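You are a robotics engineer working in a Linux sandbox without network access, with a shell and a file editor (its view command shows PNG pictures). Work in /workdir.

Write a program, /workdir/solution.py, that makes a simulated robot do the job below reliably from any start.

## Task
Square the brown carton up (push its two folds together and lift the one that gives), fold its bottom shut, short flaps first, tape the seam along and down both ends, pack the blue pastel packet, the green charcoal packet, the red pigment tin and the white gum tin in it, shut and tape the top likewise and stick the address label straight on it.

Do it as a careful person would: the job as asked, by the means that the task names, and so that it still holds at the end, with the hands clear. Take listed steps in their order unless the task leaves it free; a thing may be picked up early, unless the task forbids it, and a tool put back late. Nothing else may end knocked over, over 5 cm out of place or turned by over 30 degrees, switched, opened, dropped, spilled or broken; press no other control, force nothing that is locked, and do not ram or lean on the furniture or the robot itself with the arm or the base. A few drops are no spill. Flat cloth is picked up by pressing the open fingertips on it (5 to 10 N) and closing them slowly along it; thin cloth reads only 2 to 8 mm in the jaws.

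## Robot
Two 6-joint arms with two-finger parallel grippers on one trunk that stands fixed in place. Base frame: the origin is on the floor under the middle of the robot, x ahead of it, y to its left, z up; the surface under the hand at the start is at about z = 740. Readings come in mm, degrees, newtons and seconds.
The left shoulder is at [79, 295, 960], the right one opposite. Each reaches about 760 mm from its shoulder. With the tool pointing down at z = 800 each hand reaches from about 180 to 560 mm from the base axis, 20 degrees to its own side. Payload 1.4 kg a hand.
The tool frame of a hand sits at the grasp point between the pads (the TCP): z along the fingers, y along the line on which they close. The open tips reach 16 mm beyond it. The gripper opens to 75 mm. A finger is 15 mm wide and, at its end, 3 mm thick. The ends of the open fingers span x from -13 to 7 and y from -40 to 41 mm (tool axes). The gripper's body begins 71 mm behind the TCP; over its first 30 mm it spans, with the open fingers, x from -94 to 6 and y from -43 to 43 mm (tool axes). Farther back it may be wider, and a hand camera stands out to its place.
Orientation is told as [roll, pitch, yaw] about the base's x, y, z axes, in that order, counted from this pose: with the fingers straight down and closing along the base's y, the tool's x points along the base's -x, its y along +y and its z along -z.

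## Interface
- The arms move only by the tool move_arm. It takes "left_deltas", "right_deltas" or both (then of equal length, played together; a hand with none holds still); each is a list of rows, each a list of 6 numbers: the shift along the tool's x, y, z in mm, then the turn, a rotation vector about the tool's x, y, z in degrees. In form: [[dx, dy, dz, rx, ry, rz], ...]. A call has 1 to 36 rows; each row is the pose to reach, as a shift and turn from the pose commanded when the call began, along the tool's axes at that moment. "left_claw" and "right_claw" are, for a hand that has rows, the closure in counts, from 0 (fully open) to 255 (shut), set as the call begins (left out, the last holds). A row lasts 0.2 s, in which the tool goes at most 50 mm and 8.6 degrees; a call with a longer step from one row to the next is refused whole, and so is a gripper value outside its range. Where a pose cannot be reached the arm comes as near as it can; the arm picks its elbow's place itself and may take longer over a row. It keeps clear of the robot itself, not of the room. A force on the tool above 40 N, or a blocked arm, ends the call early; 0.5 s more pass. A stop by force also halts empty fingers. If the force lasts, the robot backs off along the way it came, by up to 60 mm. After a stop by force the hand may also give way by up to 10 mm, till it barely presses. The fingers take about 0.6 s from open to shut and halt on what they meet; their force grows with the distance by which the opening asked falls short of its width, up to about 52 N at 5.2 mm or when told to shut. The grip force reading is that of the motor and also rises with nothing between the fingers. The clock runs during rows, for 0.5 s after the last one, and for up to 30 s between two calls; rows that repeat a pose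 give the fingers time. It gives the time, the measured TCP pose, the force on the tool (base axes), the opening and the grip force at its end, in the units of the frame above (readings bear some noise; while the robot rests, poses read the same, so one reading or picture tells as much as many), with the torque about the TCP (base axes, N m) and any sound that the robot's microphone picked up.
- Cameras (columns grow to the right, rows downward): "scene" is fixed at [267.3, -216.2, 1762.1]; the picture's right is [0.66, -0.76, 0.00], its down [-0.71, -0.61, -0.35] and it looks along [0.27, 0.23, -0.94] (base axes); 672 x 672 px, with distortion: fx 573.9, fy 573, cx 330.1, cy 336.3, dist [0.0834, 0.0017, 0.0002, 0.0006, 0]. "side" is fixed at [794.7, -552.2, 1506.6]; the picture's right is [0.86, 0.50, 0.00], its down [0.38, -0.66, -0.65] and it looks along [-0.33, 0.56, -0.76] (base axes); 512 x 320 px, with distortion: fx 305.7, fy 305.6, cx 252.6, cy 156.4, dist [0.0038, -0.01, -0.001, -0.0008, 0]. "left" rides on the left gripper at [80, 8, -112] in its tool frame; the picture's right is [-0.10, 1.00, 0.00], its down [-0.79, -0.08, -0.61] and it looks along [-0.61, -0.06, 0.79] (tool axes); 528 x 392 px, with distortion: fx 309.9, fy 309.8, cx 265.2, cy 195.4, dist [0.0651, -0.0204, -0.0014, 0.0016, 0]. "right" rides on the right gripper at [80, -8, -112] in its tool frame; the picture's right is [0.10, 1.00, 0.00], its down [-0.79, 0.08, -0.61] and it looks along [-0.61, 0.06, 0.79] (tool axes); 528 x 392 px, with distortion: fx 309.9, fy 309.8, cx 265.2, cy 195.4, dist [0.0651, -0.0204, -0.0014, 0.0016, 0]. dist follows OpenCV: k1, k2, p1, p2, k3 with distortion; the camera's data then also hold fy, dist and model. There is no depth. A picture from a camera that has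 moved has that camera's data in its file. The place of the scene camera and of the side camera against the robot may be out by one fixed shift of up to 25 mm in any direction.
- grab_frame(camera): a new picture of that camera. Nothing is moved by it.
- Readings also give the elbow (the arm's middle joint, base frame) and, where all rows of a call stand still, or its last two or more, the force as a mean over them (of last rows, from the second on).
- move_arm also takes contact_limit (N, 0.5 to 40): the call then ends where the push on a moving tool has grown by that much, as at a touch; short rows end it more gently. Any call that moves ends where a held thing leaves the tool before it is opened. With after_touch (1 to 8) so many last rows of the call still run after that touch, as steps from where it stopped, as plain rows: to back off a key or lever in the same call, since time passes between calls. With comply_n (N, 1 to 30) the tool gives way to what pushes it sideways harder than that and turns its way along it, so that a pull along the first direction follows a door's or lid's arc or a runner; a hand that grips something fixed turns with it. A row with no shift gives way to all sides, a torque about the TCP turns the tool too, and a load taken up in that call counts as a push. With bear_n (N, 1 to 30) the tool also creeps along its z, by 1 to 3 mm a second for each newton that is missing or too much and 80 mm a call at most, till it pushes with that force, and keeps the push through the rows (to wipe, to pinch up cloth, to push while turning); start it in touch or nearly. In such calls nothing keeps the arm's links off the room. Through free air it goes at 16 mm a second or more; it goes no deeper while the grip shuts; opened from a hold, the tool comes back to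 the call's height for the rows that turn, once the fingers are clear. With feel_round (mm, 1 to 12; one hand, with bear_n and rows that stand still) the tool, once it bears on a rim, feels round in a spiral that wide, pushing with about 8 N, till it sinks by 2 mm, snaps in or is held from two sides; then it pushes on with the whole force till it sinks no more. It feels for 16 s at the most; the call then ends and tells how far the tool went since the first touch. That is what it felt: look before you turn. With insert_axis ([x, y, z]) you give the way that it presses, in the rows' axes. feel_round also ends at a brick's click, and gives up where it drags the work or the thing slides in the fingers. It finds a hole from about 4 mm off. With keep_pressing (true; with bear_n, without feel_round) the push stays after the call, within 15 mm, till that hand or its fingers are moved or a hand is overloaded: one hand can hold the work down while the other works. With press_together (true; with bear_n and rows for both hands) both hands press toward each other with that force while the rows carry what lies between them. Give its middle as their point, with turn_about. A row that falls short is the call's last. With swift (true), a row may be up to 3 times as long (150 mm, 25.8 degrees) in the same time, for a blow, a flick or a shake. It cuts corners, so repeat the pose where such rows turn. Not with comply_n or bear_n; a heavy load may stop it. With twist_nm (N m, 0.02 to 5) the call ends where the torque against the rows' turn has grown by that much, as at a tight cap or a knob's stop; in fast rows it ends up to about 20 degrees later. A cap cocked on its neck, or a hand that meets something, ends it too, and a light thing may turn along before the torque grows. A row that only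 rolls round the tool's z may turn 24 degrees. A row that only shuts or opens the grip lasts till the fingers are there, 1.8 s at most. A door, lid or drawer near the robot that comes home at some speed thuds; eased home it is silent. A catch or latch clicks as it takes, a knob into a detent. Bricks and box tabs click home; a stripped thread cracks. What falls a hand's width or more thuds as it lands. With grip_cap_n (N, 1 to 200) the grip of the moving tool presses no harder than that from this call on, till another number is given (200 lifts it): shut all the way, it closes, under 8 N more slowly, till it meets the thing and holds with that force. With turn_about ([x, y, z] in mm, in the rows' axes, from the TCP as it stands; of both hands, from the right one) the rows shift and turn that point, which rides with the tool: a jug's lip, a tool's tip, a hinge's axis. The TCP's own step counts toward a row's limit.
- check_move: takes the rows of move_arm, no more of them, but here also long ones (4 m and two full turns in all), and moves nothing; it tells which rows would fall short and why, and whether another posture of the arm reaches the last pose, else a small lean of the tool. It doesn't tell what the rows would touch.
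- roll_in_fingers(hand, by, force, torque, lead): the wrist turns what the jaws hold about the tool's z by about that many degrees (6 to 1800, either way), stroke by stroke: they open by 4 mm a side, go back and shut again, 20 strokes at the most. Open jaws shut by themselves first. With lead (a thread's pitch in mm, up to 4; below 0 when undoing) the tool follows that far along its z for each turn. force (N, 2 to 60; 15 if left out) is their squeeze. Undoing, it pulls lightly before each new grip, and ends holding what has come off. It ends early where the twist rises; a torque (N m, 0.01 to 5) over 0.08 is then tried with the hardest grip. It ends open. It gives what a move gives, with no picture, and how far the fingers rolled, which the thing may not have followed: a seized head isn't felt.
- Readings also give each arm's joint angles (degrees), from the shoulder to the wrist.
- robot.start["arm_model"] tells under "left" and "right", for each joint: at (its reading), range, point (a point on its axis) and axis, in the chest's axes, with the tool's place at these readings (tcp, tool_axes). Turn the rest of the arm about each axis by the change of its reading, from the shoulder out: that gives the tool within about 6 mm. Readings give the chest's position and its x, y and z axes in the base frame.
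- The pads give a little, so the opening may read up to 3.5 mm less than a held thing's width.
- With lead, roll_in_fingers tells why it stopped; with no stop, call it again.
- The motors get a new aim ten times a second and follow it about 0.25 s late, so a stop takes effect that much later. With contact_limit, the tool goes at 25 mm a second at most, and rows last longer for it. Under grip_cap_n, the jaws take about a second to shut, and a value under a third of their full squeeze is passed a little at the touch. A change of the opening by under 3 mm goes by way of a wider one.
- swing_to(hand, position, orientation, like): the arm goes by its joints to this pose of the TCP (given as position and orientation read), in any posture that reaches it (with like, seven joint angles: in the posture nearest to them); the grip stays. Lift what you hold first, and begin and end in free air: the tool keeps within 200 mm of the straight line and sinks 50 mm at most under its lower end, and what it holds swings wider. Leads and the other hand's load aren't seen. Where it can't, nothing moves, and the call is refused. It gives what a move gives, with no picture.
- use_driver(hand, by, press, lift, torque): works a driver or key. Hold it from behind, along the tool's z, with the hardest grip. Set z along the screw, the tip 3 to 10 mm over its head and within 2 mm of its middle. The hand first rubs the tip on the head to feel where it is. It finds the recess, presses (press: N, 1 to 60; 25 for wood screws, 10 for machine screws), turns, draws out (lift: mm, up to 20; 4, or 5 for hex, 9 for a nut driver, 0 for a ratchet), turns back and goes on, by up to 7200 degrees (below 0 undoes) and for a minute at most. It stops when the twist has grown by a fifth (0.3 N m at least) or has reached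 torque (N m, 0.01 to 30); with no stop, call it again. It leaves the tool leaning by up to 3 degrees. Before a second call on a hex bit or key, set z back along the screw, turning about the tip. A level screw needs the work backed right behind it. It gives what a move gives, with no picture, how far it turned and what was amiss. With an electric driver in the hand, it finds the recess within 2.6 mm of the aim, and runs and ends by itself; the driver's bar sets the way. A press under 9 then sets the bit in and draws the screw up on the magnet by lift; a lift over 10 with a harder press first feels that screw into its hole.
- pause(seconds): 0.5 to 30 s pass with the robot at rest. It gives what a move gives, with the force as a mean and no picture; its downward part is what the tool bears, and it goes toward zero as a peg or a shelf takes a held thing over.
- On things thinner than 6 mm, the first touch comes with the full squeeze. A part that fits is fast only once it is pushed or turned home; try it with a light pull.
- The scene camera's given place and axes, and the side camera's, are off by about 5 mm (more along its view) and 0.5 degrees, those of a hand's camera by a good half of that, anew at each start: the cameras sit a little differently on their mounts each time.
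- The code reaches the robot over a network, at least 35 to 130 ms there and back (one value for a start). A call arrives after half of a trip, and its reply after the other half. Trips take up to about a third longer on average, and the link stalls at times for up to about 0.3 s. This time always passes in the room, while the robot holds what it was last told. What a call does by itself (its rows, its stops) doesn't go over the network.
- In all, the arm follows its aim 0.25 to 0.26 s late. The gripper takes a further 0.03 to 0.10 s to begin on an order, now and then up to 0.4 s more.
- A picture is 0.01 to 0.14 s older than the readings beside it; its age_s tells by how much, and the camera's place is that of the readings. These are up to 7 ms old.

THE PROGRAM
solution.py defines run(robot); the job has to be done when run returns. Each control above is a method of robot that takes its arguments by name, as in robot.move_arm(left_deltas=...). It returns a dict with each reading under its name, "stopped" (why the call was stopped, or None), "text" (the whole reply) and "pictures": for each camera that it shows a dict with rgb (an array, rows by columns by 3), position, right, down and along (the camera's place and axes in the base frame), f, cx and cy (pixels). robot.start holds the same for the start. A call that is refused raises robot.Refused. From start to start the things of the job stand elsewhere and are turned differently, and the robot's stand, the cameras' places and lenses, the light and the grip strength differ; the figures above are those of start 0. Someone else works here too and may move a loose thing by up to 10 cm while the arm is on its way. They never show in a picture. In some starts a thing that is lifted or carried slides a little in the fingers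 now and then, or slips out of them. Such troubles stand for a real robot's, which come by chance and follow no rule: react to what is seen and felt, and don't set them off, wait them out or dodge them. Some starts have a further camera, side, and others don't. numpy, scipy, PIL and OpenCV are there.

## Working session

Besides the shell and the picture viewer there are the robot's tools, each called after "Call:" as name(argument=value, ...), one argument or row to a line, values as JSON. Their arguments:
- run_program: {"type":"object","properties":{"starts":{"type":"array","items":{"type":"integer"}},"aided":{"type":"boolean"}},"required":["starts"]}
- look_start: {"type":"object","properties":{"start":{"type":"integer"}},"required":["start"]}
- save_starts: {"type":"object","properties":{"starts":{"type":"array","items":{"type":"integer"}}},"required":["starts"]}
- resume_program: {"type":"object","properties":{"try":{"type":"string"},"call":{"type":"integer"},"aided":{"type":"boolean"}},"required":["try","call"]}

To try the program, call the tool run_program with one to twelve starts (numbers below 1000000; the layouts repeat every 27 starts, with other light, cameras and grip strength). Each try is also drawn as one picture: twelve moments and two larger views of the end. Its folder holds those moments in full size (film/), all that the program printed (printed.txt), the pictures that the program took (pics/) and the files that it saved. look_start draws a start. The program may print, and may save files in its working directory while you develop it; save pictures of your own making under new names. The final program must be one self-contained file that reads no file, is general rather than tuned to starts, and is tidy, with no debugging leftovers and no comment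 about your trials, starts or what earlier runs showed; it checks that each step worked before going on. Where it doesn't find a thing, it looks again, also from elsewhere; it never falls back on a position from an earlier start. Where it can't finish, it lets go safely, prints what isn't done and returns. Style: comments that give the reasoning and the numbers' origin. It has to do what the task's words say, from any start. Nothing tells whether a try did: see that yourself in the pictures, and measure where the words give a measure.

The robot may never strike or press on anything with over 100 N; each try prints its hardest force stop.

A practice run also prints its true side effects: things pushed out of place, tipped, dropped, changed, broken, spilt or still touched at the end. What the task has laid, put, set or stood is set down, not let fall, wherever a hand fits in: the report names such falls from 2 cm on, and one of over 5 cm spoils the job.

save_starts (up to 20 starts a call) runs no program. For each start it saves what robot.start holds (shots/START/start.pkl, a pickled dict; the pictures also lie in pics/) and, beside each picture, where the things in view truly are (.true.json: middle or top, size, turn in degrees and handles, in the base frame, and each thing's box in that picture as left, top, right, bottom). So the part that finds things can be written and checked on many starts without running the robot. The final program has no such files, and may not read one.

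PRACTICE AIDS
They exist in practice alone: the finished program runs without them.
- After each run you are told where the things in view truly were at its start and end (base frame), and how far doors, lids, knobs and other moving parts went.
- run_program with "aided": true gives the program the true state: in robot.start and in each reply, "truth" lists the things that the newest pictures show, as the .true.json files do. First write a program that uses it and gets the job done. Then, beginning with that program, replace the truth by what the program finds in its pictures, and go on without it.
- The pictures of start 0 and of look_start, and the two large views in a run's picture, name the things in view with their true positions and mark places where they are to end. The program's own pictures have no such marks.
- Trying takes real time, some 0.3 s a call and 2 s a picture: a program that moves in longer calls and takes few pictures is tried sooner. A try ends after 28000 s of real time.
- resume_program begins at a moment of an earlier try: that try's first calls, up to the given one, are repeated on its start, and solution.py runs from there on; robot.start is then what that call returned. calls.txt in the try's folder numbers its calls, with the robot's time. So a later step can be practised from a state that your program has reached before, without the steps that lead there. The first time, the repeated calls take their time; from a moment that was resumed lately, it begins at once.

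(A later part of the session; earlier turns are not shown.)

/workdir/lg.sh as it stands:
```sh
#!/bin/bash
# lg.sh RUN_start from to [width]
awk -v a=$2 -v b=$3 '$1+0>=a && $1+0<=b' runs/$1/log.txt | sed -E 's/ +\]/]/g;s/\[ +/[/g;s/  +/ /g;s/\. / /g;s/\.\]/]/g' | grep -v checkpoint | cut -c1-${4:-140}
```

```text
truly, at the start (base frame, mm): brown carton middle [404.0, -208.0, 742.0], turned -67.0 degrees; blue pastel packet middle [415.0, -5.0, 752.0], turned -87.0 degrees; brown carton inside top [363.0, -226.0, 828.0], turned -67.0 degrees; green charcoal packet middle [314.0, 44.0, 751.0], turned -86.0 degrees; red pigment tin middle [604.0, 138.0, 761.0], turned -66.0 degrees; white gum tin middle [503.0, 18.0, 758.0], turned 99.0 degrees; address label middle [630.0, -23.0, 815.0], turned -108.0 degrees; brown carton left bottom flap middle [307.0, -211.0, 749.0], turned to 0.0 degrees (shut 90.0, open 0.0); brown carton front bottom flap middle [317.0, -245.0, 742.0], turned to 0.0 degrees (shut 90.0, open 0.0); brown carton left wall middle [390.0, -176.0, 749.0], turned to 2.0 degrees (shut 90.0, open 0.0); brown carton left top flap middle [473.0, -140.0, 749.0], turned to 0.0 degrees (shut 90.0, open 0.0); brown carton front top flap middle [490.0, -171.0, 742.0], turned to 0.0 degrees (shut 90.0, open 0.0); brown carton back bottom flap middle [384.0, -401.0, 752.0], turned to 0.0 degrees (shut 90.0, open 0.0); brown carton back wall middle [471.0, -364.0, 752.0], turned to 178.0 degrees (shut 90.0, open 0.0); brown carton right bottom flap middle [402.0, -432.0, 745.0], turned to -0.0 degrees (shut 90.0, open 0.0); brown carton right wall middle [485.0, -397.0, 745.0], turned to 2.0 degrees (shut 90.0, open 0.0)
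truly, at the end (base frame, mm): brown carton middle [494.0, -192.0, 792.0], turned -60.0 degrees; blue pastel packet middle [451.0, -230.0, 759.0], turned -57.0 degrees; brown carton inside top [419.0, -236.0, 748.0], turned -60.0 degrees; green charcoal packet middle [404.0, -265.0, 758.0], turned -60.0 degrees; address label middle [387.0, -257.0, 845.0], turned -150.0 degrees; brown carton back top flap middle [384.0, -264.0, 843.0], turned to 90.2 degrees (shut 90.0, open 0.0); brown carton right top flap middle [459.0, -308.0, 832.0], turned to 98.9 degrees (shut 90.0, open 0.0); brown carton back wall middle [347.0, -285.0, 792.0], turned to 92.3 degrees (shut 90.0, open 0.0); brown carton right wall middle [482.0, -344.0, 792.0], turned to 87.7 degrees (shut 90.0, open 0.0); brown carton front top flap middle [457.0, -214.0, 843.0], turned to 90.2 degrees (shut 90.0, open 0.0); brown carton back bottom flap middle [384.0, -264.0, 742.0], turned to 90.0 degrees (shut 90.0, open 0.0); brown carton left top flap middle [382.0, -170.0, 832.0], turned to 99.6 degrees (shut 90.0, open 0.0); brown carton front bottom flap middle [457.0, -214.0, 742.0], turned to 90.0 degrees (shut 90.0, open 0.0); brown carton left bottom flap middle [382.0, -170.0, 745.0], turned to 89.7 degrees (shut 90.0, open 0.0); brown carton left wall middle [359.0, -134.0, 792.0], turned to 87.7 degrees (shut 90.0, open 0.0); red tape gun middle [473.0, -636.0, 769.0], turned 11.0 degrees
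truly, parts that move: brown carton left bottom flap turns from 90 (shut) to 0 (open) degrees: 0 at the start, 0 to 160.8 on the way, 89.7 at the end; brown carton front bottom flap turns from 90 (shut) to 0 (open) degrees: 0 at the start, -8.2 to 90.4 on the way, 90 at the end; brown carton left wall turns from 90 (shut) to 0 (open) degrees: 2 at the start, 2 to 135 on the way, 87.7 at the end; brown carton left top flap turns from 90 (shut) to 0 (open) degrees: 0 at the start, 0 to 165.3 on the way, 99.6 at the end; brown carton front top flap turns from 90 (shut) to 0 (open) degrees: 0 at the start, -6.2 to 90.5 on the way, 90.2 at the end; brown carton back bottom flap turns from 90 (shut) to 0 (open) degrees: 0 at the start, -22.4 to 90.5 on the way, 90 at the end; brown carton back wall turns from 90 (shut) to 0 (open) degrees: 178 at the start, 45 to 178 on the way, 92.3 at the end; brown carton right bottom flap turns from 90 (shut) to 0 (open) degrees: -0 at the start, -0.1 to 165.3 on the way, 89.7 at the end
the carton did not open between the fingertips; trying again

start 81: the program ran to its end; ended at 1358 s after 751 calls; force stops 0; side effects: none; picture: runs/091_start81/film.png
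truly, at the start (base frame, mm): brown carton middle [450.0, -11.0, 742.0], turned -94.0 degrees; blue pastel packet middle [522.0, 183.0, 752.0], turned 84.0 degrees; brown carton inside top [405.0, -9.0, 828.0], turned -94.0 degrees; green charcoal packet middle [449.0, 226.0, 751.0], turned -95.0 degrees; red pigment tin middle [548.0, 316.0, 761.0], turned -129.0 degrees; white gum tin middle [680.0, 86.0, 758.0], turned 86.0 degrees; address label middle [644.0, 208.0, 815.0], turned -85.0 degrees; brown carton back bottom flap middle [345.0, -175.0, 752.0], turned to 0.0 degrees (shut 90.0, open 0.0); brown carton front bottom flap middle [356.0, -5.0, 742.0], turned to 0.0 degrees (shut 90.0, open 0.0); brown carton left bottom flap middle [362.0, 29.0, 749.0], turned to 0.0 degrees (shut 90.0, open 0.0); brown carton right bottom flap middle [347.0, -210.0, 745.0], turned to -0.0 degrees (shut 90.0, open 0.0); brown carton back wall middle [439.0, -181.0, 752.0], turned to 178.0 degrees (shut 90.0, open 0.0); brown carton left wall middle [452.0, 24.0, 749.0], turned to 2.0 degrees (shut 90.0, open 0.0); brown carton right wall middle [437.0, -216.0, 745.0], turned to 2.0 degrees (shut 90.0, open 0.0); brown carton back top flap middle [532.0, -187.0, 752.0], turned to 0.0 degrees (shut 90.0, open 0.0); brown carton front top flap middle [543.0, -17.0, 742.0], turned to 0.0 degrees (shut 90.0, open 0.0)
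truly, at the end (base frame, mm): brown carton middle [528.0, -6.0, 792.0], turned -40.0 degrees; blue pastel packet middle [504.0, -55.0, 759.0], turned 142.0 degrees; brown carton inside top [472.0, -72.0, 748.0], turned -40.0 degrees; green charcoal packet middle [463.0, -99.0, 758.0], turned 140.0 degrees; red pigment tin middle [494.0, -45.0, 792.0], turned -174.0 degrees; white gum tin middle [451.0, -99.0, 787.0], turned 45.0 degrees; address label middle [457.0, -100.0, 845.0], turned -129.0 degrees; brown carton back top flap middle [448.0, -109.0, 843.0], turned to 90.1 degrees (shut 90.0, open 0.0); brown carton back wall middle [420.0, -142.0, 792.0], turned to 92.3 degrees (shut 90.0, open 0.0); brown carton right top flap middle [534.0, -126.0, 832.0], turned to 100.1 degrees (shut 90.0, open 0.0); brown carton right wall middle [567.0, -153.0, 792.0], turned to 87.7 degrees (shut 90.0, open 0.0); brown carton front top flap middle [500.0, -38.0, 843.0], turned to 90.2 degrees (shut 90.0, open 0.0); brown carton left top flap middle [415.0, -21.0, 834.0], turned to 96.2 degrees (shut 90.0, open 0.0); brown carton back bottom flap middle [448.0, -109.0, 742.0], turned to 90.0 degrees (shut 90.0, open 0.0); red tape gun middle [479.0, -441.0, 769.0], turned 9.0 degrees; brown carton right bottom flap middle [533.0, -126.0, 745.0], turned to 89.7 degrees (shut 90.0, open 0.0)
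truly, parts that move: brown carton back bottom flap turns from 90 (shut) to 0 (open) degrees: 0 at the start, -31.2 to 90.5 on the way, 90 at the end; brown carton front bottom flap turns from 90 (shut) to 0 (open) degrees: 0 at the start, -5.7 to 90.4 on the way, 90 at the end; brown carton left bottom flap turns from 90 (shut) to 0 (open) degrees: 0 at the start, 0 to 162.7 on the way, 89.7 at the end; brown carton right bottom flap turns from 90 (shut) to 0 (open) degrees: -0 at the start, -0 to 164 on the way, 89.7 at the end; brown carton back wall turns from 90 (shut) to 0 (open) degrees: 178 at the start, 45 to 178 on the way, 92.3 at the end; brown carton left wall turns from 90 (shut) to 0 (open) degrees: 2 at the start, 2 to 135 on the way, 87.7 at the end; brown carton right wall turns from 90 (shut) to 0 (open) degrees: 2 at the start, 2 to 135 on the way, 87.7 at the end; brown carton back top flap turns from 90 (shut) to 0 (open) degrees: 0 at the start, -7.8 to 90.5 on the way, 90.1 at the end

start 82: the program ran to its end; ended at 1557 s after 875 calls; force stops 0; side effects: none; picture: runs/091_start82/film.png
truly, at the start (base frame, mm): blue pastel packet middle [464.0, 185.0, 752.0], turned -95.0 degrees; brown carton inside top [460.0, -115.0, 828.0], turned -90.0 degrees; green charcoal packet middle [363.0, 136.0, 751.0], turned -60.0 degrees; red pigment tin middle [548.0, 47.0, 761.0], turned -84.0 degrees; white gum tin middle [572.0, 182.0, 758.0], turned 19.0 degrees; address label middle [670.0, 105.0, 815.0], turned -90.0 degrees; brown carton left bottom flap middle [415.0, -80.0, 749.0], turned to 0.0 degrees (shut 90.0, open 0.0); brown carton front bottom flap middle [411.0, -115.0, 742.0], turned to 0.0 degrees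 (shut 90.0, open 0.0); brown carton left wall middle [505.0, -80.0, 749.0], turned to 2.0 degrees (shut 90.0, open 0.0); brown carton back bottom flap middle [411.0, -285.0, 752.0], turned to 0.0 degrees (shut 90.0, open 0.0); brown carton right bottom flap middle [415.0, -320.0, 745.0], turned to -0.0 degrees (shut 90.0, open 0.0); brown carton back wall middle [505.0, -285.0, 752.0], turned to 178.0 degrees (shut 90.0, open 0.0); brown carton left top flap middle [595.0, -80.0, 749.0], turned to 0.0 degrees (shut 90.0, open 0.0); brown carton right wall middle [505.0, -320.0, 745.0], turned to 2.0 degrees (shut 90.0, open 0.0); brown carton front top flap middle [599.0, -115.0, 742.0], turned to 0.0 degrees (shut 90.0, open 0.0); brown carton back top flap middle [599.0, -285.0, 752.0], turned to 0.0 degrees (shut 90.0, open 0.0)
truly, at the end (base frame, mm): brown carton middle [533.0, -88.0, 792.0], turned -40.0 degrees; blue pastel packet middle [506.0, -136.0, 759.0], turned -39.0 degrees; brown carton inside top [477.0, -154.0, 748.0], turned -40.0 degrees; green charcoal packet middle [470.0, -186.0, 758.0], turned -41.0 degrees; red pigment tin middle [500.0, -133.0, 792.0], turned -144.0 degrees; white gum tin middle [461.0, -182.0, 787.0], turned -29.0 degrees; address label middle [455.0, -182.0, 845.0], turned -129.0 degrees; brown carton back top flap middle [453.0, -191.0, 843.0], turned to 90.1 degrees (shut 90.0, open 0.0); brown carton back wall middle [425.0, -224.0, 792.0], turned to 92.3 degrees (shut 90.0, open 0.0); brown carton left top flap middle [420.0, -104.0, 832.0], turned to 98.9 degrees (shut 90.0, open 0.0); brown carton right top flap middle [539.0, -209.0, 831.0], turned to 100.8 degrees (shut 90.0, open 0.0); brown carton front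 top flap middle [505.0, -121.0, 843.0], turned to 90.2 degrees (shut 90.0, open 0.0); brown carton back bottom flap middle [453.0, -192.0, 742.0], turned to 90.0 degrees (shut 90.0, open 0.0); brown carton left wall middle [386.0, -77.0, 792.0], turned to 87.7 degrees (shut 90.0, open 0.0); brown carton right wall middle [572.0, -235.0, 792.0], turned to 87.7 degrees (shut 90.0, open 0.0); brown carton left bottom flap middle [420.0, -104.0, 745.0], turned to 89.7 degrees (shut 90.0, open 0.0)
truly, parts that move: brown carton left bottom flap turns from 90 (shut) to 0 (open) degrees: 0 at the start, 0 to 163.1 on the way, 89.7 at the end; brown carton front bottom flap turns from 90 (shut) to 0 (open) degrees: 0 at the start, -3.7 to 90.5 on the way, 90 at the end; brown carton left wall turns from 90 (shut) to 0 (open) degrees: 2 at the start, 2 to 135 on the way, 87.7 at the end; brown carton back bottom flap turns from 90 (shut) to 0 (open) degrees: 0 at the start, -29.9 to 90.5 on the way, 90 at the end; brown carton right bottom flap turns from 90 (shut) to 0 (open) degrees: -0 at the start, -0 to 167 on the way, 89.7 at the end; brown carton back wall turns from 90 (shut) to 0 (open) degrees: 178 at the start, 45 to 178 on the way, 92.3 at the end; brown carton left top flap turns from 90 (shut) to 0 (open) degrees: 0 at the start, 0 to 163.8 on the way, 98.9 at the end; brown carton right wall turns from 90 (shut) to 0 (open) degrees: 2 at the start, 2 to 135 on the way, 87.7 at the end
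a move through free air was stopped; trying again
a move through free air was stopped; trying again

start 83: the program ran to its end; ended at 1410 s after 811 calls; force stops 1, the hardest at 40 N; side effects: none; picture: runs/091_start83/film.png
truly, at the start (base frame, mm): brown carton middle [508.0, -55.0, 742.0], turned -80.0 degrees; blue pastel packet middle [513.0, 327.0, 752.0], turned -171.0 degrees; brown carton inside top [464.0, -62.0, 828.0], turned -80.0 degrees; green charcoal packet middle [446.0, 189.0, 751.0], turned 68.0 degrees; red pigment tin middle [552.0, 238.0, 761.0], turned -94.0 degrees; white gum tin middle [530.0, 159.0, 758.0], turned 63.0 degrees; address label middle [641.0, 187.0, 815.0], turned -104.0 degrees; brown carton left bottom flap middle [413.0, -35.0, 749.0], turned to 0.0 degrees (shut 90.0, open 0.0); brown carton front bottom flap middle [415.0, -71.0, 742.0], turned to 0.0 degrees (shut 90.0, open 0.0); brown carton left wall middle [502.0, -20.0, 749.0], turned to 2.0 degrees (shut 90.0, open 0.0); brown carton back bottom flap middle [444.0, -238.0, 752.0], turned to 0.0 degrees (shut 90.0, open 0.0); brown carton right bottom flap middle [454.0, -272.0, 745.0], turned to -0.0 degrees (shut 90.0, open 0.0); brown carton back wall middle [537.0, -222.0, 752.0], turned to 178.0 degrees (shut 90.0, open 0.0); brown carton left top flap middle [591.0, -5.0, 749.0], turned to 0.0 degrees (shut 90.0, open 0.0); brown carton front top flap middle [600.0, -39.0, 742.0], turned to 0.0 degrees (shut 90.0, open 0.0); brown carton back top flap middle [629.0, -206.0, 752.0], turned to 0.0 degrees (shut 90.0, open 0.0)
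truly, at the end (base frame, mm): brown carton middle [537.0, 2.0, 792.0], turned -45.0 degrees; blue pastel packet middle [502.0, -48.0, 759.0], turned 139.0 degrees; brown carton inside top [476.0, -60.0, 748.0], turned -45.0 degrees; green charcoal packet middle [461.0, -92.0, 758.0], turned -45.0 degrees; red pigment tin middle [503.0, -39.0, 792.0], turned -142.0 degrees; white gum tin middle [455.0, -86.0, 787.0], turned 38.0 degrees; address label middle [446.0, -90.0, 845.0], turned -135.0 degrees; brown carton back top flap middle [450.0, -95.0, 843.0], turned to 90.3 degrees (shut 90.0, open 0.0); brown carton right top flap middle [534.0, -119.0, 833.0], turned to 98.0 degrees (shut 90.0, open 0.0); brown carton back wall middle [420.0, -126.0, 792.0], turned to 92.3 degrees (shut 90.0, open 0.0); brown carton right wall middle [565.0, -148.0, 792.0], turned to 87.7 degrees (shut 90.0, open 0.0); brown carton front top flap middle [507.0, -29.0, 843.0], turned to 90.3 degrees (shut 90.0, open 0.0); brown carton back bottom flap middle [450.0, -95.0, 742.0], turned to 90.0 degrees (shut 90.0, open 0.0); brown carton left top flap middle [423.0, -5.0, 831.0], turned to 100.4 degrees (shut 90.0, open 0.0); brown carton front bottom flap middle [507.0, -29.0, 742.0], turned to 90.0 degrees (shut 90.0, open 0.0); brown carton left wall middle [392.0, 23.0, 792.0], turned to 87.7 degrees (shut 90.0, open 0.0)
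truly, parts that move: brown carton left bottom flap turns from 90 (shut) to 0 (open) degrees: 0 at the start, 0 to 161.7 on the way, 89.7 at the end; brown carton front bottom flap turns from 90 (shut) to 0 (open) degrees: 0 at the start, -1.5 to 90.4 on the way, 90 at the end; brown carton left wall turns from 90 (shut) to 0 (open) degrees: 2 at the start, 2 to 135 on the way, 87.7 at the end; brown carton back bottom flap turns from 90 (shut) to 0 (open) degrees: 0 at the start, -22.2 to 90.5 on the way, 90 at the end; brown carton right bottom flap turns from 90 (shut) to 0 (open) degrees: -0 at the start, -0 to 165.8 on the way, 89.7 at the end; brown carton back wall turns from 90 (shut) to 0 (open) degrees: 178 at the start, 45 to 178 on the way, 92.3 at the end; brown carton left top flap turns from 90 (shut) to 0 (open) degrees: 0 at the start, 0 to 166.8 on the way, 100.4 at the end; brown carton front top flap turns from 90 (shut) to 0 (open) degrees: 0 at the start, -6 to 90.5 on the way, 90.3 at the end
```

```bash
cd /workdir; grep -ah "let_down" runs/091_*/log.txt | awk '{print $NF}' | sort -n | tr '\n' ' '; echo; for d in runs/091_*; do echo == $d; grep -aE ' ! |STOP' $d/log.txt | cut -c1-230; done
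```

```text
-19.5 -8.1 -6.1 -5.8 -5.5 -5.5 -5.3 -5.2 -5.1 -4.4 -4.2 -4.1 -3.6 -3.6 -3.3 -3.3 -3.2 -3.2 -3.2 -3.2 -3.0 -2.9 -2.8 -2.7 -2.7 -2.6 -2.6 -2.6 -2.6 -2.3 -2.3 -2.2 -2.0 -2.0 -2.0 -2.0 -2.0 -1.7 -1.6 -1.5 -1.5 -1.5 -1.2 -1.0 -0.9 -0.9 -0.5 -0.5 -0.5 -0.5 -0.4 -0.4 -0.4 -0.3 -0.2 0.1 0.1 0.2 0.4 0.4 0.6 0.6 0.6 0.7 1.3 1.8 2.1 3.0 3.6 4.1 5.0 6.3 6.3 6.9 7.1 8.4 9.0 9.2 9.2 9.3 9.7 11.0 11.2 11.3 11.6 11.8 11.9 12.7 12.7 12.7 12.9 13.2 13.4 13.5 13.7 13.9 14.0 15.3 15.5 16.8 
== runs/091_start1002
== runs/091_start1004
87.6 ! shift_good the green packet is not in the fingers
505.6 STOP stopped in row 1 (right hand): the held thing left the tool; the commanded pose is now the measured one [] [array([ 21.,  17.,   0.,  74.,  61.,  80., -78.]), array([-36.,  60.,   0.,  54.,  55.,  70., -68.])]
505.6 ! put_gun a move was stopped: stopped in row 1 (right hand): the held thing left the tool; the commanded pose is now the measured one
505.6 ! ready_gun a move was stopped: stopped in row 1 (right hand): the held thing left the tool; the commanded pose is now the measured one
505.6 ! tape_seam a move was stopped: stopped in row 1 (right hand): the held thing left the tool; the commanded pose is now the measured one
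921.6 STOP stopped in row 1 (left hand): the held thing left the tool; the commanded pose is now the measured one [] [array([-17.,  40.,   0.,  87.,  56.,  90., -32.]), array([-50., -12.,   0.,  92.,  57.,  91.,  -0.])]
== runs/091_start1006
165.4 STOP stopped in row 3 (left hand): the held thing left the tool; the commanded pose is now the measured one [] [array([-17.,  34.,   0., 101.,  26.,  68., -62.]), array([-50., -12.,   0.,  96.,  54.,  89.,   1.])]
165.4 ! shift_good a move was stopped: stopped in row 3 (left hand): the held thing left the tool; the commanded pose is now the measured one
292.9 STOP None [('right hand out of reach, approached as far as the arm can', "row 12 (row 12: the arm can't take that pose from this posture; short by 29.0 mm and 6.0 degrees)")] [array([ 46.,  12.,   0.,  75.,  59.,  73., -35.]
== runs/091_start1007
807.5 STOP stopped in row 11 (left hand): the held thing left the tool; the commanded pose is now the measured one [] [array([ -3.,  51.,   0.,  65.,  62.,  93., -16.]), array([-50., -12.,   0.,  94.,  54.,  91.,   0.])]
807.5 ! shift_good a move was stopped: stopped in row 11 (left hand): the held thing left the tool; the commanded pose is now the measured one
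== runs/091_start1008
== runs/091_start1009
== runs/091_start1010
== runs/091_start1011
241.3 STOP stopped in row 3 (right hand): the arm was blocked (hand on something outside); the commanded pose is now the measured one [] [array([18., 48.,  0., 99., 18., 60., 34.]), array([ 15.,  17.,   0.,  93.,  44., 121.,   6.]
241.3 ! press_open a move was stopped: stopped in row 3 (right hand): the arm was blocked (hand on something outside); the commanded pose is now the measured one
337.7 STOP None [('right hand out of reach, approached as far as the arm can', "row 1 (row 1: the arm can't take that pose from this posture; short by 0.0 mm and 5.0 degrees)")] [array([-50., -12.,   0.,  95.,  56.,  91.,  -0.]), 
== runs/091_start80
230.0 ! press_open the carton did not open between the fingertips
230.7 STOP stopped in row 1 (right hand): the arm was blocked; the commanded pose is now the measured one [] [array([ 24.,  38.,   0., 117.,   0.,  63.,  46.]), array([ 12.,  16.,   0.,  94.,  38., 116.,  -5.])]
== runs/091_start81
== runs/091_start82
527.0 STOP stopped in row 1 (right hand): the held thing left the tool; the commanded pose is now the measured one [] [array([ 42.,   0.,   0.,  80.,  67.,  91., -76.]), array([-46.,  58.,   0.,  44.,  67.,  83., 102.])]
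527.0 ! tape_seam a move through free air was stopped
913.9 STOP stopped in row 13 (left hand): the held thing left the tool; the commanded pose is now the measured one [] [array([20., 36.,  0., 45., 70., 84., -6.]), array([-50., -12.,   0.,  94.,  54.,  90.,   1.])]
== runs/091_start83
534.6 STOP stopped in row 1 (right hand): the force on the tool passed its limit at 40 N (the readings are from after the stop); the commanded pose is now the measured one [] [array([  6.,  -1.,   0.,  94.,  68.,  57., -72.]), arr
```

```bash
cd /workdir; for d in runs/091_*; do echo -n "${d#runs/091_}: "; grep -ah "let_down" $d/log.txt | awk '{printf "%d %s %s %s | ", $1,substr($3,1,1),$4,$NF}'; echo; done; ./lg.sh 091_start83 515 560 220; ./lg.sh 091_start1004 490 530 200
```

```text
start1002: 109 l blue -1.6 | 138 l red -2.0 | 661 l blue -2.3 | 696 l blue 13.5 | 733 l green 11.0 | 774 l red -2.0 | 813 l white -2.6 | 
start1004: 126 l green -2.0 | 152 l blue 13.9 | 162 l blue 13.4 | 191 l blue -0.4 | 220 l white -3.2 | 245 l red -2.6 | 828 l blue 15.3 | 869 l green 0.2 | 901 l red 0.7 | 965 l white -1.5 | 
start1006: 110 l green -4.1 | 137 l blue -3.3 | 754 l blue 9.7 | 796 l green 9.3 | 834 l red -0.4 | 873 l white -2.7 | 
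start1007: 110 l green -2.0 | 137 l blue -2.0 | 164 l white 0.4 | 200 r red -19.5 | 742 l blue 11.9 | 781 l green 4.1 | 844 l red -3.2 | 880 l red -5.8 | 919 l white -3.6 | 
start1008: 105 l blue -2.2 | 130 l green -0.3 | 158 l white -2.6 | 187 l red 11.2 | 196 l red 9.2 | 231 l red -0.5 | 776 l blue 11.3 | 821 l green 8.4 | 854 l red -1.7 | 894 l white -1.5 | 
start1009: 106 l white -3.3 | 132 l blue 0.1 | 157 l red 9.2 | 705 l blue 12.7 | 745 l green 6.3 | 787 l red -3.6 | 826 l white -1.0 | 
start1010: 106 l green 0.1 | 135 l white 2.1 | 680 l blue 11.6 | 717 l green 6.9 | 752 l red -5.2 | 804 l white -2.8 | 
start1011: 107 l green -2.3 | 131 l red -0.5 | 158 l blue 0.6 | 187 l white 1.8 | 768 l blue 12.7 | 808 l green 7.1 | 848 l red -2.6 | 911 l white 0.4 | 
start80: 106 l green -5.5 | 133 l blue -2.9 | 159 l white -6.1 | 180 l red 0.6 | 799 l blue 13.7 | 834 l green 9.0 | 876 l red -0.4 | 913 l white 3.0 | 
start81: 109 l green -5.5 | 137 l blue -5.3 | 160 l red -8.1 | 191 l white -0.9 | 729 l blue 14.0 | 766 l green 5.0 | 801 l red -0.2 | 838 l white -3.2 | 
start82: 104 l green -4.2 | 129 l blue -1.2 | 158 l white -4.4 | 188 l red 15.5 | 198 l red 16.8 | 229 l red -5.1 | 847 l blue 12.9 | 887 l green 6.3 | 952 l red -1.5 | 989 l red -0.9 | 1028 l white 1.3 | 
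start83: 114 l green 0.6 | 143 l white -3.0 | 172 l red 13.2 | 182 l red 12.7 | 220 l red -0.5 | 784 l blue -2.7 | 816 l blue 11.8 | 854 l green 3.6 | 890 l red -0.5 | 932 l white -3.2 | 
517.9 fit 1 share 0.78 [675.2 -460.4 769] 10.1 moved [-0.3 1.6 0] 
527.8 > put_gun
534.6 STOP stopped in row 1 (right hand): the force on the tool passed its limit at 40 N (the readings are from after the stop); the commanded pose is now the measured one [] [array([6., -1., 0., 94., 68., 57., -72]), ar
536.2 fit 1 share 0.79 [683.1 -470.5 769] 34.8 moved [9.7 -4 0] 
536.2 > take_gun
537.0 agree right True [0.2 -0.1 -0.2 0.8 0.3 0.1] [-0.3 -0.2 -0.4 0.3 0.4 0.5]
542.6 fit 1 share 0.73 [685.5 -474 769] 34.6 moved [2.4 -3.6 0] 
493.7 fit 1 share 0.79 [734.6 -513.5 769] 10.0 moved [0.7 0.3 0] 
504.7 > put_gun
505.6 STOP stopped in row 1 (right hand): the held thing left the tool; the commanded pose is now the measured one [] [array([21., 17., 0., 74., 61., 80., -78]), array([-36., 60., 0., 54., 55., 70., -
505.6 ! put_gun a move was stopped: stopped in row 1 (right hand): the held thing left the tool; the commanded pose is now the measured one
505.6 ! ready_gun a move was stopped: stopped in row 1 (right hand): the held thing left the tool; the commanded pose is now the measured one
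505.6 ! tape_seam a move was stopped: stopped in row 1 (right hand): the held thing left the tool; the commanded pose is now the measured one
505.6 > recover
514.2 agree left True [0 0 0 0 0 -0.1] [0 -0.2 0.6 0.5 0.6 -0.8]
519.6 agree right True [0 -0.1 0 0 0 0] [0 -0.4 -0.2 -0.8 -0.3 -0.5]
522.4 fit 1 share 0.78 [728.2 -513.1 769] 26.1 moved [-1.8 2.9 0] 
522.4 > tape_seam
522.4 > ready_gun
522.4 > take_gun
527.0 fit 1 share 0.79 [726.2 -512.6 769] 27.3 moved [-2 0.5 0] 
```

```bash
cd /workdir; head -3 runs/091_start83/moves.txt; awk '$1>150&&$1<222' runs/091_start83/moves.txt | cut -c1-200; ./lg.sh 091_start83 145 222 200
```

```text
2.6 travel<survey L 276,560,1087 e 0,1,3 F 0,-1,3 ft 1,-1,-2 o 75 g 0 lag 15 q3 95;
6.8 travel<look R 319,-231,1110 e 2,-1,-1 F -1,-1,3 ft 2,0,3 o 75 g 0 lag 3 q3 111;
8.6 travel<look R 388,-132,1109 e -1,3,1 F 0,0,-2 ft -3,0,-4 o 75 g 0 lag 3 q3 80;
152.0 travel<take L 554,236,811 e -1,0,0 F 0,-1,-1 ft -5,0,0 o 72 g 0 lag 8 q3 72;
153.3 take<shift_good L 553,235,793 e -2,0,-1 F 1,-2,-3 ft 1,1,3 o 72 g 0 lag 14 q3 74;
154.3 settle<take L 558,235,795 e 4,1,1 F 1,-1,-3 ft -6,0,1 o 72 g 0 lag 9 q3 73;
155.3 settle<take L 551,233,791 e -4,-1,-3 F 0,-1,-2 ft -2,0,1 o 72 g 0 lag 17 q3 73;
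156.2 settle<take L 556,235,798 e 2,1,4 F 1,-1,-3 ft 6,1,0 o 72 g 0 lag 11 q3 74;
157.4 take<shift_good L 553,235,770 e -1,1,-2 F 1,-1,-5 ft 0,1,2 o 72 g 0 lag 15 q3 76;
158.3 take<shift_good L 553,235,753 e -2,1,-3 F 1,-1,-5 ft 1,0,2 o 72 g 0 lag 15 q3 76;
161.1 grip<take L 554,236,752 e -1,1,-4 F 1,-1,-4 ft 1,1,4 o 47 g 20 lag 14 q3 77;
162.4 take<shift_good L 554,236,772 e 0,2,0 F -1,0,2 ft -2,1,-3 o 48 g 1 lag 26 q3 76;
167.7 carry_low<shift_good L 385,407,790 e -6,-1,-1 F -1,1,3 ft 2,1,-2 o 46 g 20 lag 8 q3 111;
168.6 let_down<let_down L 386,408,771 e -4,0,3 F 1,1,-4 ft -1,0,6 o 46 g 20 lag 13 q3 111;
169.7 settle<let_down L 387,407,771 e -3,-2,3 F 1,0,-2 ft -2,0,7 o 46 g 20 lag 13 q3 111;
170.7 settle<let_down L 387,407,770 e -3,-2,2 F 2,-1,-8 ft -3,0,9 o 46 g 20 lag 18 q3 111;
171.6 settle<let_down L 388,407,770 e -3,-1,2 F 2,-1,-8 ft -3,2,11 o 46 g 20 lag 21 q3 111;
172.8 let_down<let_down L 388,407,769 e -2,-1,14 F 3,-2,-13 ft -5,2,19 o 46 g 20 lag 33 q3 111;
174.7 shift_good<park L 402,416,824 e 12,8,-7 F -4,0,5 ft -1,0,-4 o 46 g 20 lag 15 q3 106;
176.9 travel<put_back L 552,232,808 e -2,-2,-3 F -1,0,2 ft -7,0,-1 o 46 g 21 lag 5 q3 73;
178.0 let_down<let_down L 552,231,770 e -2,-3,2 F 1,-1,-2 ft 0,0,4 o 46 g 20 lag 16 q3 76;
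179.0 settle<let_down L 556,234,770 e 1,0,2 F 1,1,-2 ft -7,-1,3 o 46 g 20 lag 15 q3 75;
179.9 settle<let_down L 555,234,770 e 1,0,2 F 2,0,-5 ft 2,0,8 o 46 g 21 lag 22 q3 75;
180.9 settle<let_down L 556,232,770 e 1,-2,2 F 2,-1,-6 ft 2,2,8 o 46 g 20 lag 24 q3 75;
182.1 let_down<let_down L 556,231,769 e 1,-3,14 F 3,-1,-10 ft -3,1,12 o 46 g 21 lag 39 q3 76;
183.4 grip<let_go L 550,237,739 e -4,3,-16 F 0,-1,-3 ft 2,0,0 o 60 g 0 lag 9 q3 77;
185.0 leave<put_back L 559,238,799 e 5,4,-1 F -2,0,2 ft 0,0,-2 o 60 g 0 lag 23 q3 73;
187.2 travel<look L 450,348,1025 e -1,0,4 F -2,0,2 ft 4,3,2 o 60 g 0 lag 10 q3 82;
190.6 travel<look L 321,258,923 e -1,0,-1 F 0,0,2 ft 2,0,2 o 60 g 0 lag 4 q3 125;
194.1 travel<look L 392,424,1002 e 0,1,1 F -1,0,1 ft -3,-3,-3 o 60 g 0 lag 5 q3 97;
195.6 travel<look L 386,363,985 e 0,1,-1 F 2,-1,0 ft 3,3,2 o 60 g 0 lag 8 q3 114;
200.9 travel<take L 559,233,811 e 2,-1,0 F 2,0,-3 ft -6,0,0 o 72 g 0 lag 10 q3 78;
202.3 take<shift_good L 557,233,792 e -1,2,-2 F 2,-1,-8 ft 0,0,2 o 72 g 0 lag 13 q3 80;
203.3 settle<take L 558,230,793 e 0,-1,-1 F 0,-1,2 ft 5,0,-2 o 72 g 0 lag 20 q3 80;
204.2 settle<take L 558,230,797 e 1,-2,3 F -2,0,5 ft -1,1,-2 o 72 g 0 lag 25 q3 79;
205.2 settle<take L 558,229,793 e 1,-2,-1 F 2,-1,-6 ft 0,1,1 o 72 g 0 lag 14 q3 80;
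206.3 take<shift_good L 557,229,772 e -1,-2,0 F 2,-1,-6 ft 1,1,1 o 72 g 0 lag 15 q3 82;
207.3 take<shift_good L 556,229,754 e -2,-2,-2 F 2,-1,-6 ft 1,0,1 o 72 g 0 lag 14 q3 83;
210.2 grip<take L 557,229,755 e 0,-2,-1 F 2,-1,-5 ft -1,0,5 o 47 g 21 lag 14 q3 83;
211.6 take<shift_good L 557,229,772 e -1,-2,0 F -2,0,6 ft 2,0,-3 o 47 g 21 lag 27 q3 81;
215.3 carry_low<shift_good L 389,407,789 e -4,-1,-2 F -1,0,3 ft 4,1,-2 o 47 g 20 lag 8 q3 121;
216.3 let_down<let_down L 388,405,765 e -5,-3,-3 F 2,0,-4 ft 0,0,1 o 47 g 20 lag 5 q3 123;
217.2 settle<let_down L 399,410,770 e 6,2,2 F 0,0,3 ft 0,1,-2 o 47 g 21 lag 20 q3 122;
218.2 settle<let_down L 390,409,768 e -3,1,0 F -1,1,2 ft 3,1,-3 o 47 g 20 lag 7 q3 123;
219.2 settle<let_down L 396,408,770 e 3,0,2 F 0,0,5 ft 0,1,-3 o 47 g 21 lag 24 q3 122;
220.3 let_down<let_down L 390,404,756 e -3,-4,1 F 2,-1,-7 ft 0,0,3 o 47 g 20 lag 9 q3 124;
146.0 > shift_good left red tin
152.0 fit 1 share 0.75 [553.7 236 740] 0.0 moved [-0.3 -1.9 0] 
152.0 fit 1 share 0.83 [515.2 324.1 740] 7.9 moved [1.2 0.1 0] 
172.8 let_down left red tin False 13.2
182.1 let_down left red tin False 12.7
187.2 fit 1 share 0.00 [514.2 327.3 740] 9.7 moved [0 0 0] 
190.6 fit 2 share 0.75 [513.8 371 740] 155.1 moved [-0.2 7 0] 
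194.1 fit 1 share 0.79 [439.3 510 740] 1.1 moved [-0.7 0 0] 
195.6 fit 1 share 0.80 [471 430 740] 60.0 moved [1 10 0] 
195.6 > shift_good left red tin
200.9 fit 1 share 0.76 [554.7 233.3 740] 0.0 moved [1 -2.6 0] 
220.3 let_down left red tin True -0.5
```

```bash
cd /workdir; awk '$1>170&&$1<210' runs/091_start1007/moves.txt | cut -c1-200; ./lg.sh 091_start1007 165 215 200; awk '$1>522&&$1<538' runs/091_start83/moves.txt | cut -c1-200; cat src/85_gun.py
```

```text
172.7 travel<take L 288,549,1079 e 4,0,2 F 0,0,1 ft 1,2,2 o 55 g 0 lag 3 q3 95; R 734,-80,823 e -3,3,-5 F 1,1,0 ft -7,-2,2 o 72 g 0 lag 9 q3 44;
173.9 hover<take R 740,-80,831 e 1,3,3 F 1,1,-2 ft -8,-2,1 o 72 g 0 lag 15 q3 41;
175.1 hover<take R 741,-79,833 e 1,3,5 F 1,1,-2 ft -11,-3,1 o 72 g 0 lag 17 q3 40;
176.3 hover<take R 741,-78,831 e 0,4,4 F 0,1,-1 ft -11,-2,0 o 72 g 0 lag 15 q3 39;
177.5 hover<take R 742,-80,831 e 1,2,3 F 4,2,-5 ft -5,-1,1 o 72 g 0 lag 15 q3 39;
178.8 take<shift_good R 737,-83,801 e -4,-1,-10 F 6,3,-5 ft 0,1,1 o 72 g 0 lag 18 q3 42;
180.0 settle<take R 748,-80,835 e 7,2,24 F -6,-3,4 ft 5,2,-1 o 72 g 0 lag 28 q3 39;
181.4 settle<take R 729,-81,793 e -11,0,-17 F 2,1,-2 ft 0,0,2 o 72 g 0 lag 22 q3 43;
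182.6 settle<take R 750,-83,823 e 9,-1,12 F 5,1,-4 ft -10,-2,0 o 72 g 0 lag 17 q3 38;
183.8 take<shift_good R 741,-86,785 e 1,-5,-4 F 4,1,-4 ft -2,0,3 o 72 g 0 lag 24 q3 43;
184.9 take<shift_good R 736,-88,755 e -5,-6,-17 F 4,1,-3 ft -7,-1,2 o 72 g 0 lag 12 q3 43;
187.9 grip<take R 738,-88,754 e -3,-6,-19 F 3,1,-3 ft -6,-1,1 o 47 g 19 lag 11 q3 42;
189.3 take<shift_good R 750,-86,799 e 9,-4,11 F -1,-1,1 ft -1,0,-3 o 47 g 19 lag 40 q3 38;
194.0 carry_low<shift_good R 513,189,869 e 1,1,-3 F -1,0,0 ft -7,-6,-1 o 47 g 19 lag 6 q3 54;
195.8 let_down<let_down R 506,184,770 e -6,-3,-15 F 0,2,0 ft 1,1,1 o 47 g 19 lag 8 q3 62;
197.1 settle<let_down R 522,193,799 e 11,6,14 F -2,-2,4 ft -1,0,-4 o 47 g 19 lag 45 q3 59;
198.1 settle<let_down R 512,187,787 e 0,0,2 F -1,1,1 ft 5,5,-4 o 47 g 19 lag 26 q3 60;
199.1 settle<let_down R 510,182,779 e -2,-5,-6 F 2,3,-2 ft 7,5,-3 o 47 g 19 lag 35 q3 63;
200.5 let_down<let_down R 506,178,753 e -6,-9,-18 F 2,4,-4 ft 0,0,1 o 47 g 19 lag 15 q3 64;
202.0 grip<let_go R 507,179,754 e -5,-8,-17 F 2,3,-4 ft 0,0,1 o 60 g 0 lag 16 q3 64;
203.6 leave<shift_good R 520,191,833 e 8,3,16 F 0,0,-1 ft -1,0,-2 o 60 g 0 lag 27 q3 60;
167.3 > shift_good right red tin
172.7 fit 1 share 0.41 [732 -86.3 740] 0.0 moved [1.3 0.6 0] 
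173.9 fit 1 share 0.46 [733.2 -86.2 740] 0.0 moved [1.3 0.1 0] 
175.1 fit 1 share 0.49 [734.1 -86.1 740] 0.0 moved [0.8 0.1 0] 
176.3 fit 1 share 0.47 [734.3 -85.5 740] 0.0 moved [0.2 0.6 0] 
200.5 let_down right red tin True -19.5
203.6 clear the table | c 455,-219,794 hd -78 up 9,0,100 lw=2
203.6 > drag carton 6
210.9 fit 2 share 0.77 [443 -183.8 740] -77.7 moved [3 -2.5 0] [2 0 0 0 0 0 0 0 0]
522.4 take_gun<shift_gun R 453,-464,750 e -2,1,-1 F 0,0,-3 ft 0,-1,1 o 62 g 0 lag 13 q3 83;
524.4 grip<take_gun R 455,-464,750 e -1,1,-1 F 0,0,-3 ft 1,-1,4 o 22 g 52 lag 13 q3 83;
525.9 take_gun<shift_gun R 675,-463,784 e 0,-2,1 F -2,0,1 ft 0,0,-7 o 22 g 52 lag 43 q3 81;
527.8 carry_low<shift_gun R 686,-468,808 e 13,-2,23 F -3,0,0 ft -6,4,0 o 22 g 52 lag 8 q3 54;
528.6 put_gun<shift_gun R 687,-467,807 e 13,-1,24 F -1,0,-1 ft 4,-1,4 o 22 g 52 lag 21 q3 54;
529.5 settle<put_gun R 685,-467,805 e 12,-1,22 F -1,0,-3 ft 5,-2,8 o 22 g 52 lag 37 q3 54;
530.5 settle<put_gun R 684,-468,801 e 11,-2,18 F -2,0,-2 ft 5,-2,10 o 22 g 52 lag 49 q3 54;
531.4 settle<put_gun R 683,-468,799 e 10,-1,16 F -2,0,-1 ft 3,1,10 o 22 g 52 lag 60 q3 54;
532.6 put_gun<shift_gun R 682,-470,793 e 9,-4,24 F 0,-1,-1 ft 3,1,14 o 22 g 52 lag 65 q3 55;
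533.7 put_gun<shift_gun R 488,-572,770 e 8,-5,18 F 0,-2,-10 ft 2,2,17 o 22 g 51 lag 77 q3 55;
534.6 grip<put_gun R 466,-566,738 e 0,0,0 F 0,0,-1 ft -2,1,1 o 58 g 0 lag 0 q3 57;
536.2 put_gun<shift_gun R 466,-571,810 e 0,-5,1 F 0,1,6 ft 1,0,-2 o 58 g 0 lag 25 q3 50;


# ---------------------------------------------------------------- handling the tape gun

# The gun's weight and its centre of gravity, and balls that cover its handle, roll and nose.
GUN_LOAD = 3.9, vec(-130, 48, 0)
GUN_BALLS = vec(*[(x, 33.5, 0, 19) for x in (-280, -250, -220)],
                *[(-107 + 36 * c, 60.5 + 36 * s, z, 20) for c, s in zip(*cs(np.arange(0, 360, 45))) for z in (-8, 8)],
                *[(x, y, z, 15) for x, y in ((0, 0), (-25, 15), (-50, 10)) for z in (-14, 14)])
HANDLE, GUN_JAWS = 21, 62
# Poses of the fingertips on the handle, as near to the roll as they fit.  The wrist can only hold the gun nose down
# with the camera toward the nose; where the gun is kept, it can mostly only take it the other way round.
TAPING_GRASP = vec(-190, 33.5, -18.5), about(1, -8) @ np.diag([1.0, -1, -1])
SHIFTING_GRASPS = [(vec(-200 - max(0, 22 - lean), 33.5, -18), about(1, -lean) @ DOWN) for lean in range(0, 56, 5)]


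def holding_gun(arm, grasp):
    """The arm with the gun in its fingers; from now on its goals are those of the roller."""
    place, axes = inverse(grasp)
    own = place + TIP, axes
    arm.point, arm.opening = own[0], HANDLE
    arm.load = GUN_LOAD[0], carried(own, GUN_LOAD[1])[0]
    arm.held = np.c_[carried(own, GUN_BALLS[:, :3]), GUN_BALLS[:, 3]]
    return arm


def listed(pose):
    return pose[0][None], pose[1][None]


def gun_ease(scene, poses, grasp):
    """How well the empty right hand comes down to a grasp of the gun, lying at each of the poses."""
    places, axes = chained(poses, grasp)
    return np.min([ease(scene.body.arms["right"], places + up * Z, axes, scene.room("gun"), GUN_JAWS)
                   for up in (0, 70)], 0)


def take_gun(scene, grasp):
    body = scene.body
    place, axes = chained(scene.things["gun"].pose, grasp)
    body.travel({"right": Goal(place + 70 * Z, axes)}, scene.room(), {"right": GUN_JAWS})
    place, axes = scene.hover("gun", "right", grasp, 70)
    body.move({"right": Goal(place + 45 * Z, axes)}, rows=2)
    body.settle("right")
    body.move({"right": Goal(place)}, step=9)
    body.grip("right", 0, rows=5, grip_cap_n=200)
    gun = scene.things.pop("gun")
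    scene.gun_home, scene.in_hand["right"] = scene.gun_home or gun.pose, Held("gun", gun, grasp, HANDLE)
    holding_gun(body.arms["right"], grasp)
    body.move({"right": Goal(gun.place + 14 * Z)}, step=5)
    scene.check_hold("right")


def put_gun(scene, pose):
    """Lower the gun from just above a pose on the table, and let it go."""
    body, axes = scene.body, pose[1] @ scene.in_hand["right"].grasp[1]
    body.move({"right": Goal(pose[0] + 14 * Z, axes)}, step=12)
    body.settle("right")
    body.move({"right": Goal(pose[0], axes)}, step=5)
    scene.check_hold("right")
    body.arms["right"].empty()
    body.move({"right": body.aim("right")}, rows=3)
    body.grip("right", GUN_JAWS)
    scene.things[scene.in_hand.pop("right").name] = Thing(gun_parts, pose)
    body.move({"right": Goal(body.aim("right").place + 70 * Z)}, step=14)
    scene.confirm("gun", "right")


def put_gun_back(scene):
    """Lay the gun down again where it was taken from."""
    _, gun, grasp, _ = scene.in_hand["right"]
    scene.body.travel({"left": ASIDE, "right": Goal(gun.place + 70 * Z, gun.axes @ grasp[1])}, scene.room())
    put_gun(scene, gun.pose)


def shifting_ease(scene, start, poses):
    """How well each of the shifting grasps takes the gun from the start to each of the poses."""
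    return np.array([gun_ease(scene, poses, grasp) + gun_ease(scene, listed(start), grasp)
                     for grasp in SHIFTING_GRASPS])


def shift_gun(scene, poses, merit):
    """Move the gun, barely clear of the table, to the best of the poses that one grasp serves."""
    g, k = best_of(merit + shifting_ease(scene, scene.things["gun"].pose, poses), "move the gun")
    grasp, pose = SHIFTING_GRASPS[g], (poses[0][k], poses[1][k])
    take_gun(scene, grasp)
    scene.body.carry_low("right", Goal(pose[0], pose[1] @ grasp[1]), scene.room("gun"))
    put_gun(scene, pose)


def ready_gun(scene):
    """Lay the gun beside the carton's way, turned so that it can be taken for taping."""
    def graspable(hand, pose):
        return hand == "right" and np.isfinite(shifting_ease(scene, pose, listed(pose))).sum() > 1

    if not np.isfinite(shifting_ease(scene, scene.things["gun"].pose, listed(scene.things["gun"].pose))).any():
        # It has slipped from the fingers and landed out of reach; the side of its roll is flat enough to slide it by.
        draw_near(scene, "gun", np.vstack([corners_of(part) for part in gun_parts((ORIGIN, np.eye(3)), ())]),
                  vec(-107, 60.5, 24), 10, graspable)
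    middles, axes = on_table(*grid(np.arange(240, 600, 12.0), np.arange(-660, -300, 12.0), np.arange(0, 100, 6.0)))
    poses = middles - axes @ GUN_LOAD[1] + GUN_HEIGHT * Z, axes
    centres, radii = carried(poses, GUN_BALLS[:, :3]), GUN_BALLS[:, 3]
    from_things = (free_plan([corners_of(part) for part in scene.parts("gun")])(centres) - radii).min(-1)
    from_zones = (free_plan(carton_zones(scene))(centres) - radii).min(-1)
    # The handle may stick out over the table's edge.
    spare = np.min([(from_things - 20) / 20, (from_zones - 30) / 90, (middles[:, 0] - scene.edges[0] - 60) / 30], 0)
    able = np.flatnonzero(spare > 0)
    merit = 2 * spare[able].clip(max=1) + 2 * gun_ease(scene, (poses[0][able], axes[able]), TAPING_GRASP)
    merit -= norm(poses[0][able] - scene.things["gun"].place) / 400
    best = np.argsort(-merit)[:300]
    poses, merit = (poses[0][able[best]], axes[able[best]]), merit[best]
    # From there it has to be brought back to where it is kept.
    way_home = shifting_ease(scene, scene.gun_home or scene.things["gun"].pose, poses).max(0)
    shift_gun(scene, poses, merit + way_home.clip(min=-9) / 4)


def fetch_gun(scene):
    """Take the gun in the grasp for taping, and lift it."""
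    for _ in range(3):
        if gun_ease(scene, listed(scene.things["gun"].pose), TAPING_GRASP)[0] > -0.7:
            take_gun(scene, TAPING_GRASP)
            return scene.body.move({"right": Goal(scene.in_hand["right"].thing.place + 70 * Z)}, step=12)
        ready_gun(scene)
    raise GiveUp("the gun could not be laid ready")


def held_gun_parts(pads, slip):
    """The gun in the taping grasp with the TCP at a pose, after it has slid and turned between the pads."""
    pose = chained(stepped(pads, slip), inverse(chained(TAPING_GRASP, (-TIP, np.eye(3)))))
    return gun_parts(pose, ()) + gun_underside_parts(pose, ())


def true_grasp(scene):
    """How the gun sits in the fingers, as the left camera shows it: its weight may have turned it between the pads."""
    arm, views = scene.body.arms["right"], []
    pads = arm.chain(scene.body.q("right"))[:2]
    gun = Thing(held_gun_parts, pads, np.zeros(6))
    points = carried(gun.parts()[0].pose, vec((10, 0, 0), (-50, 0, 0), (-107, 110, 0), (-160, 40, 0), (-220, 33, 0)))
    for count in range(5):
        views.append(scene.look("left", points, distances=(260, 400), unlike=views))
        if count:
            found = scene.eyes.fit(gun, views, np.r_[np.zeros(6), 6, 2, 4, 2, 8, 1.5])
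            # The fingers hide much of it; the more views there are, the less likely is a chance fit.
            if found.share > 0.53 - 0.03 * count:
                return chained(inverse(found.parts()[0].pose), chained(pads, (TIP, np.eye(3))))
    raise GiveUp("the gun was not seen in the fingers")
```

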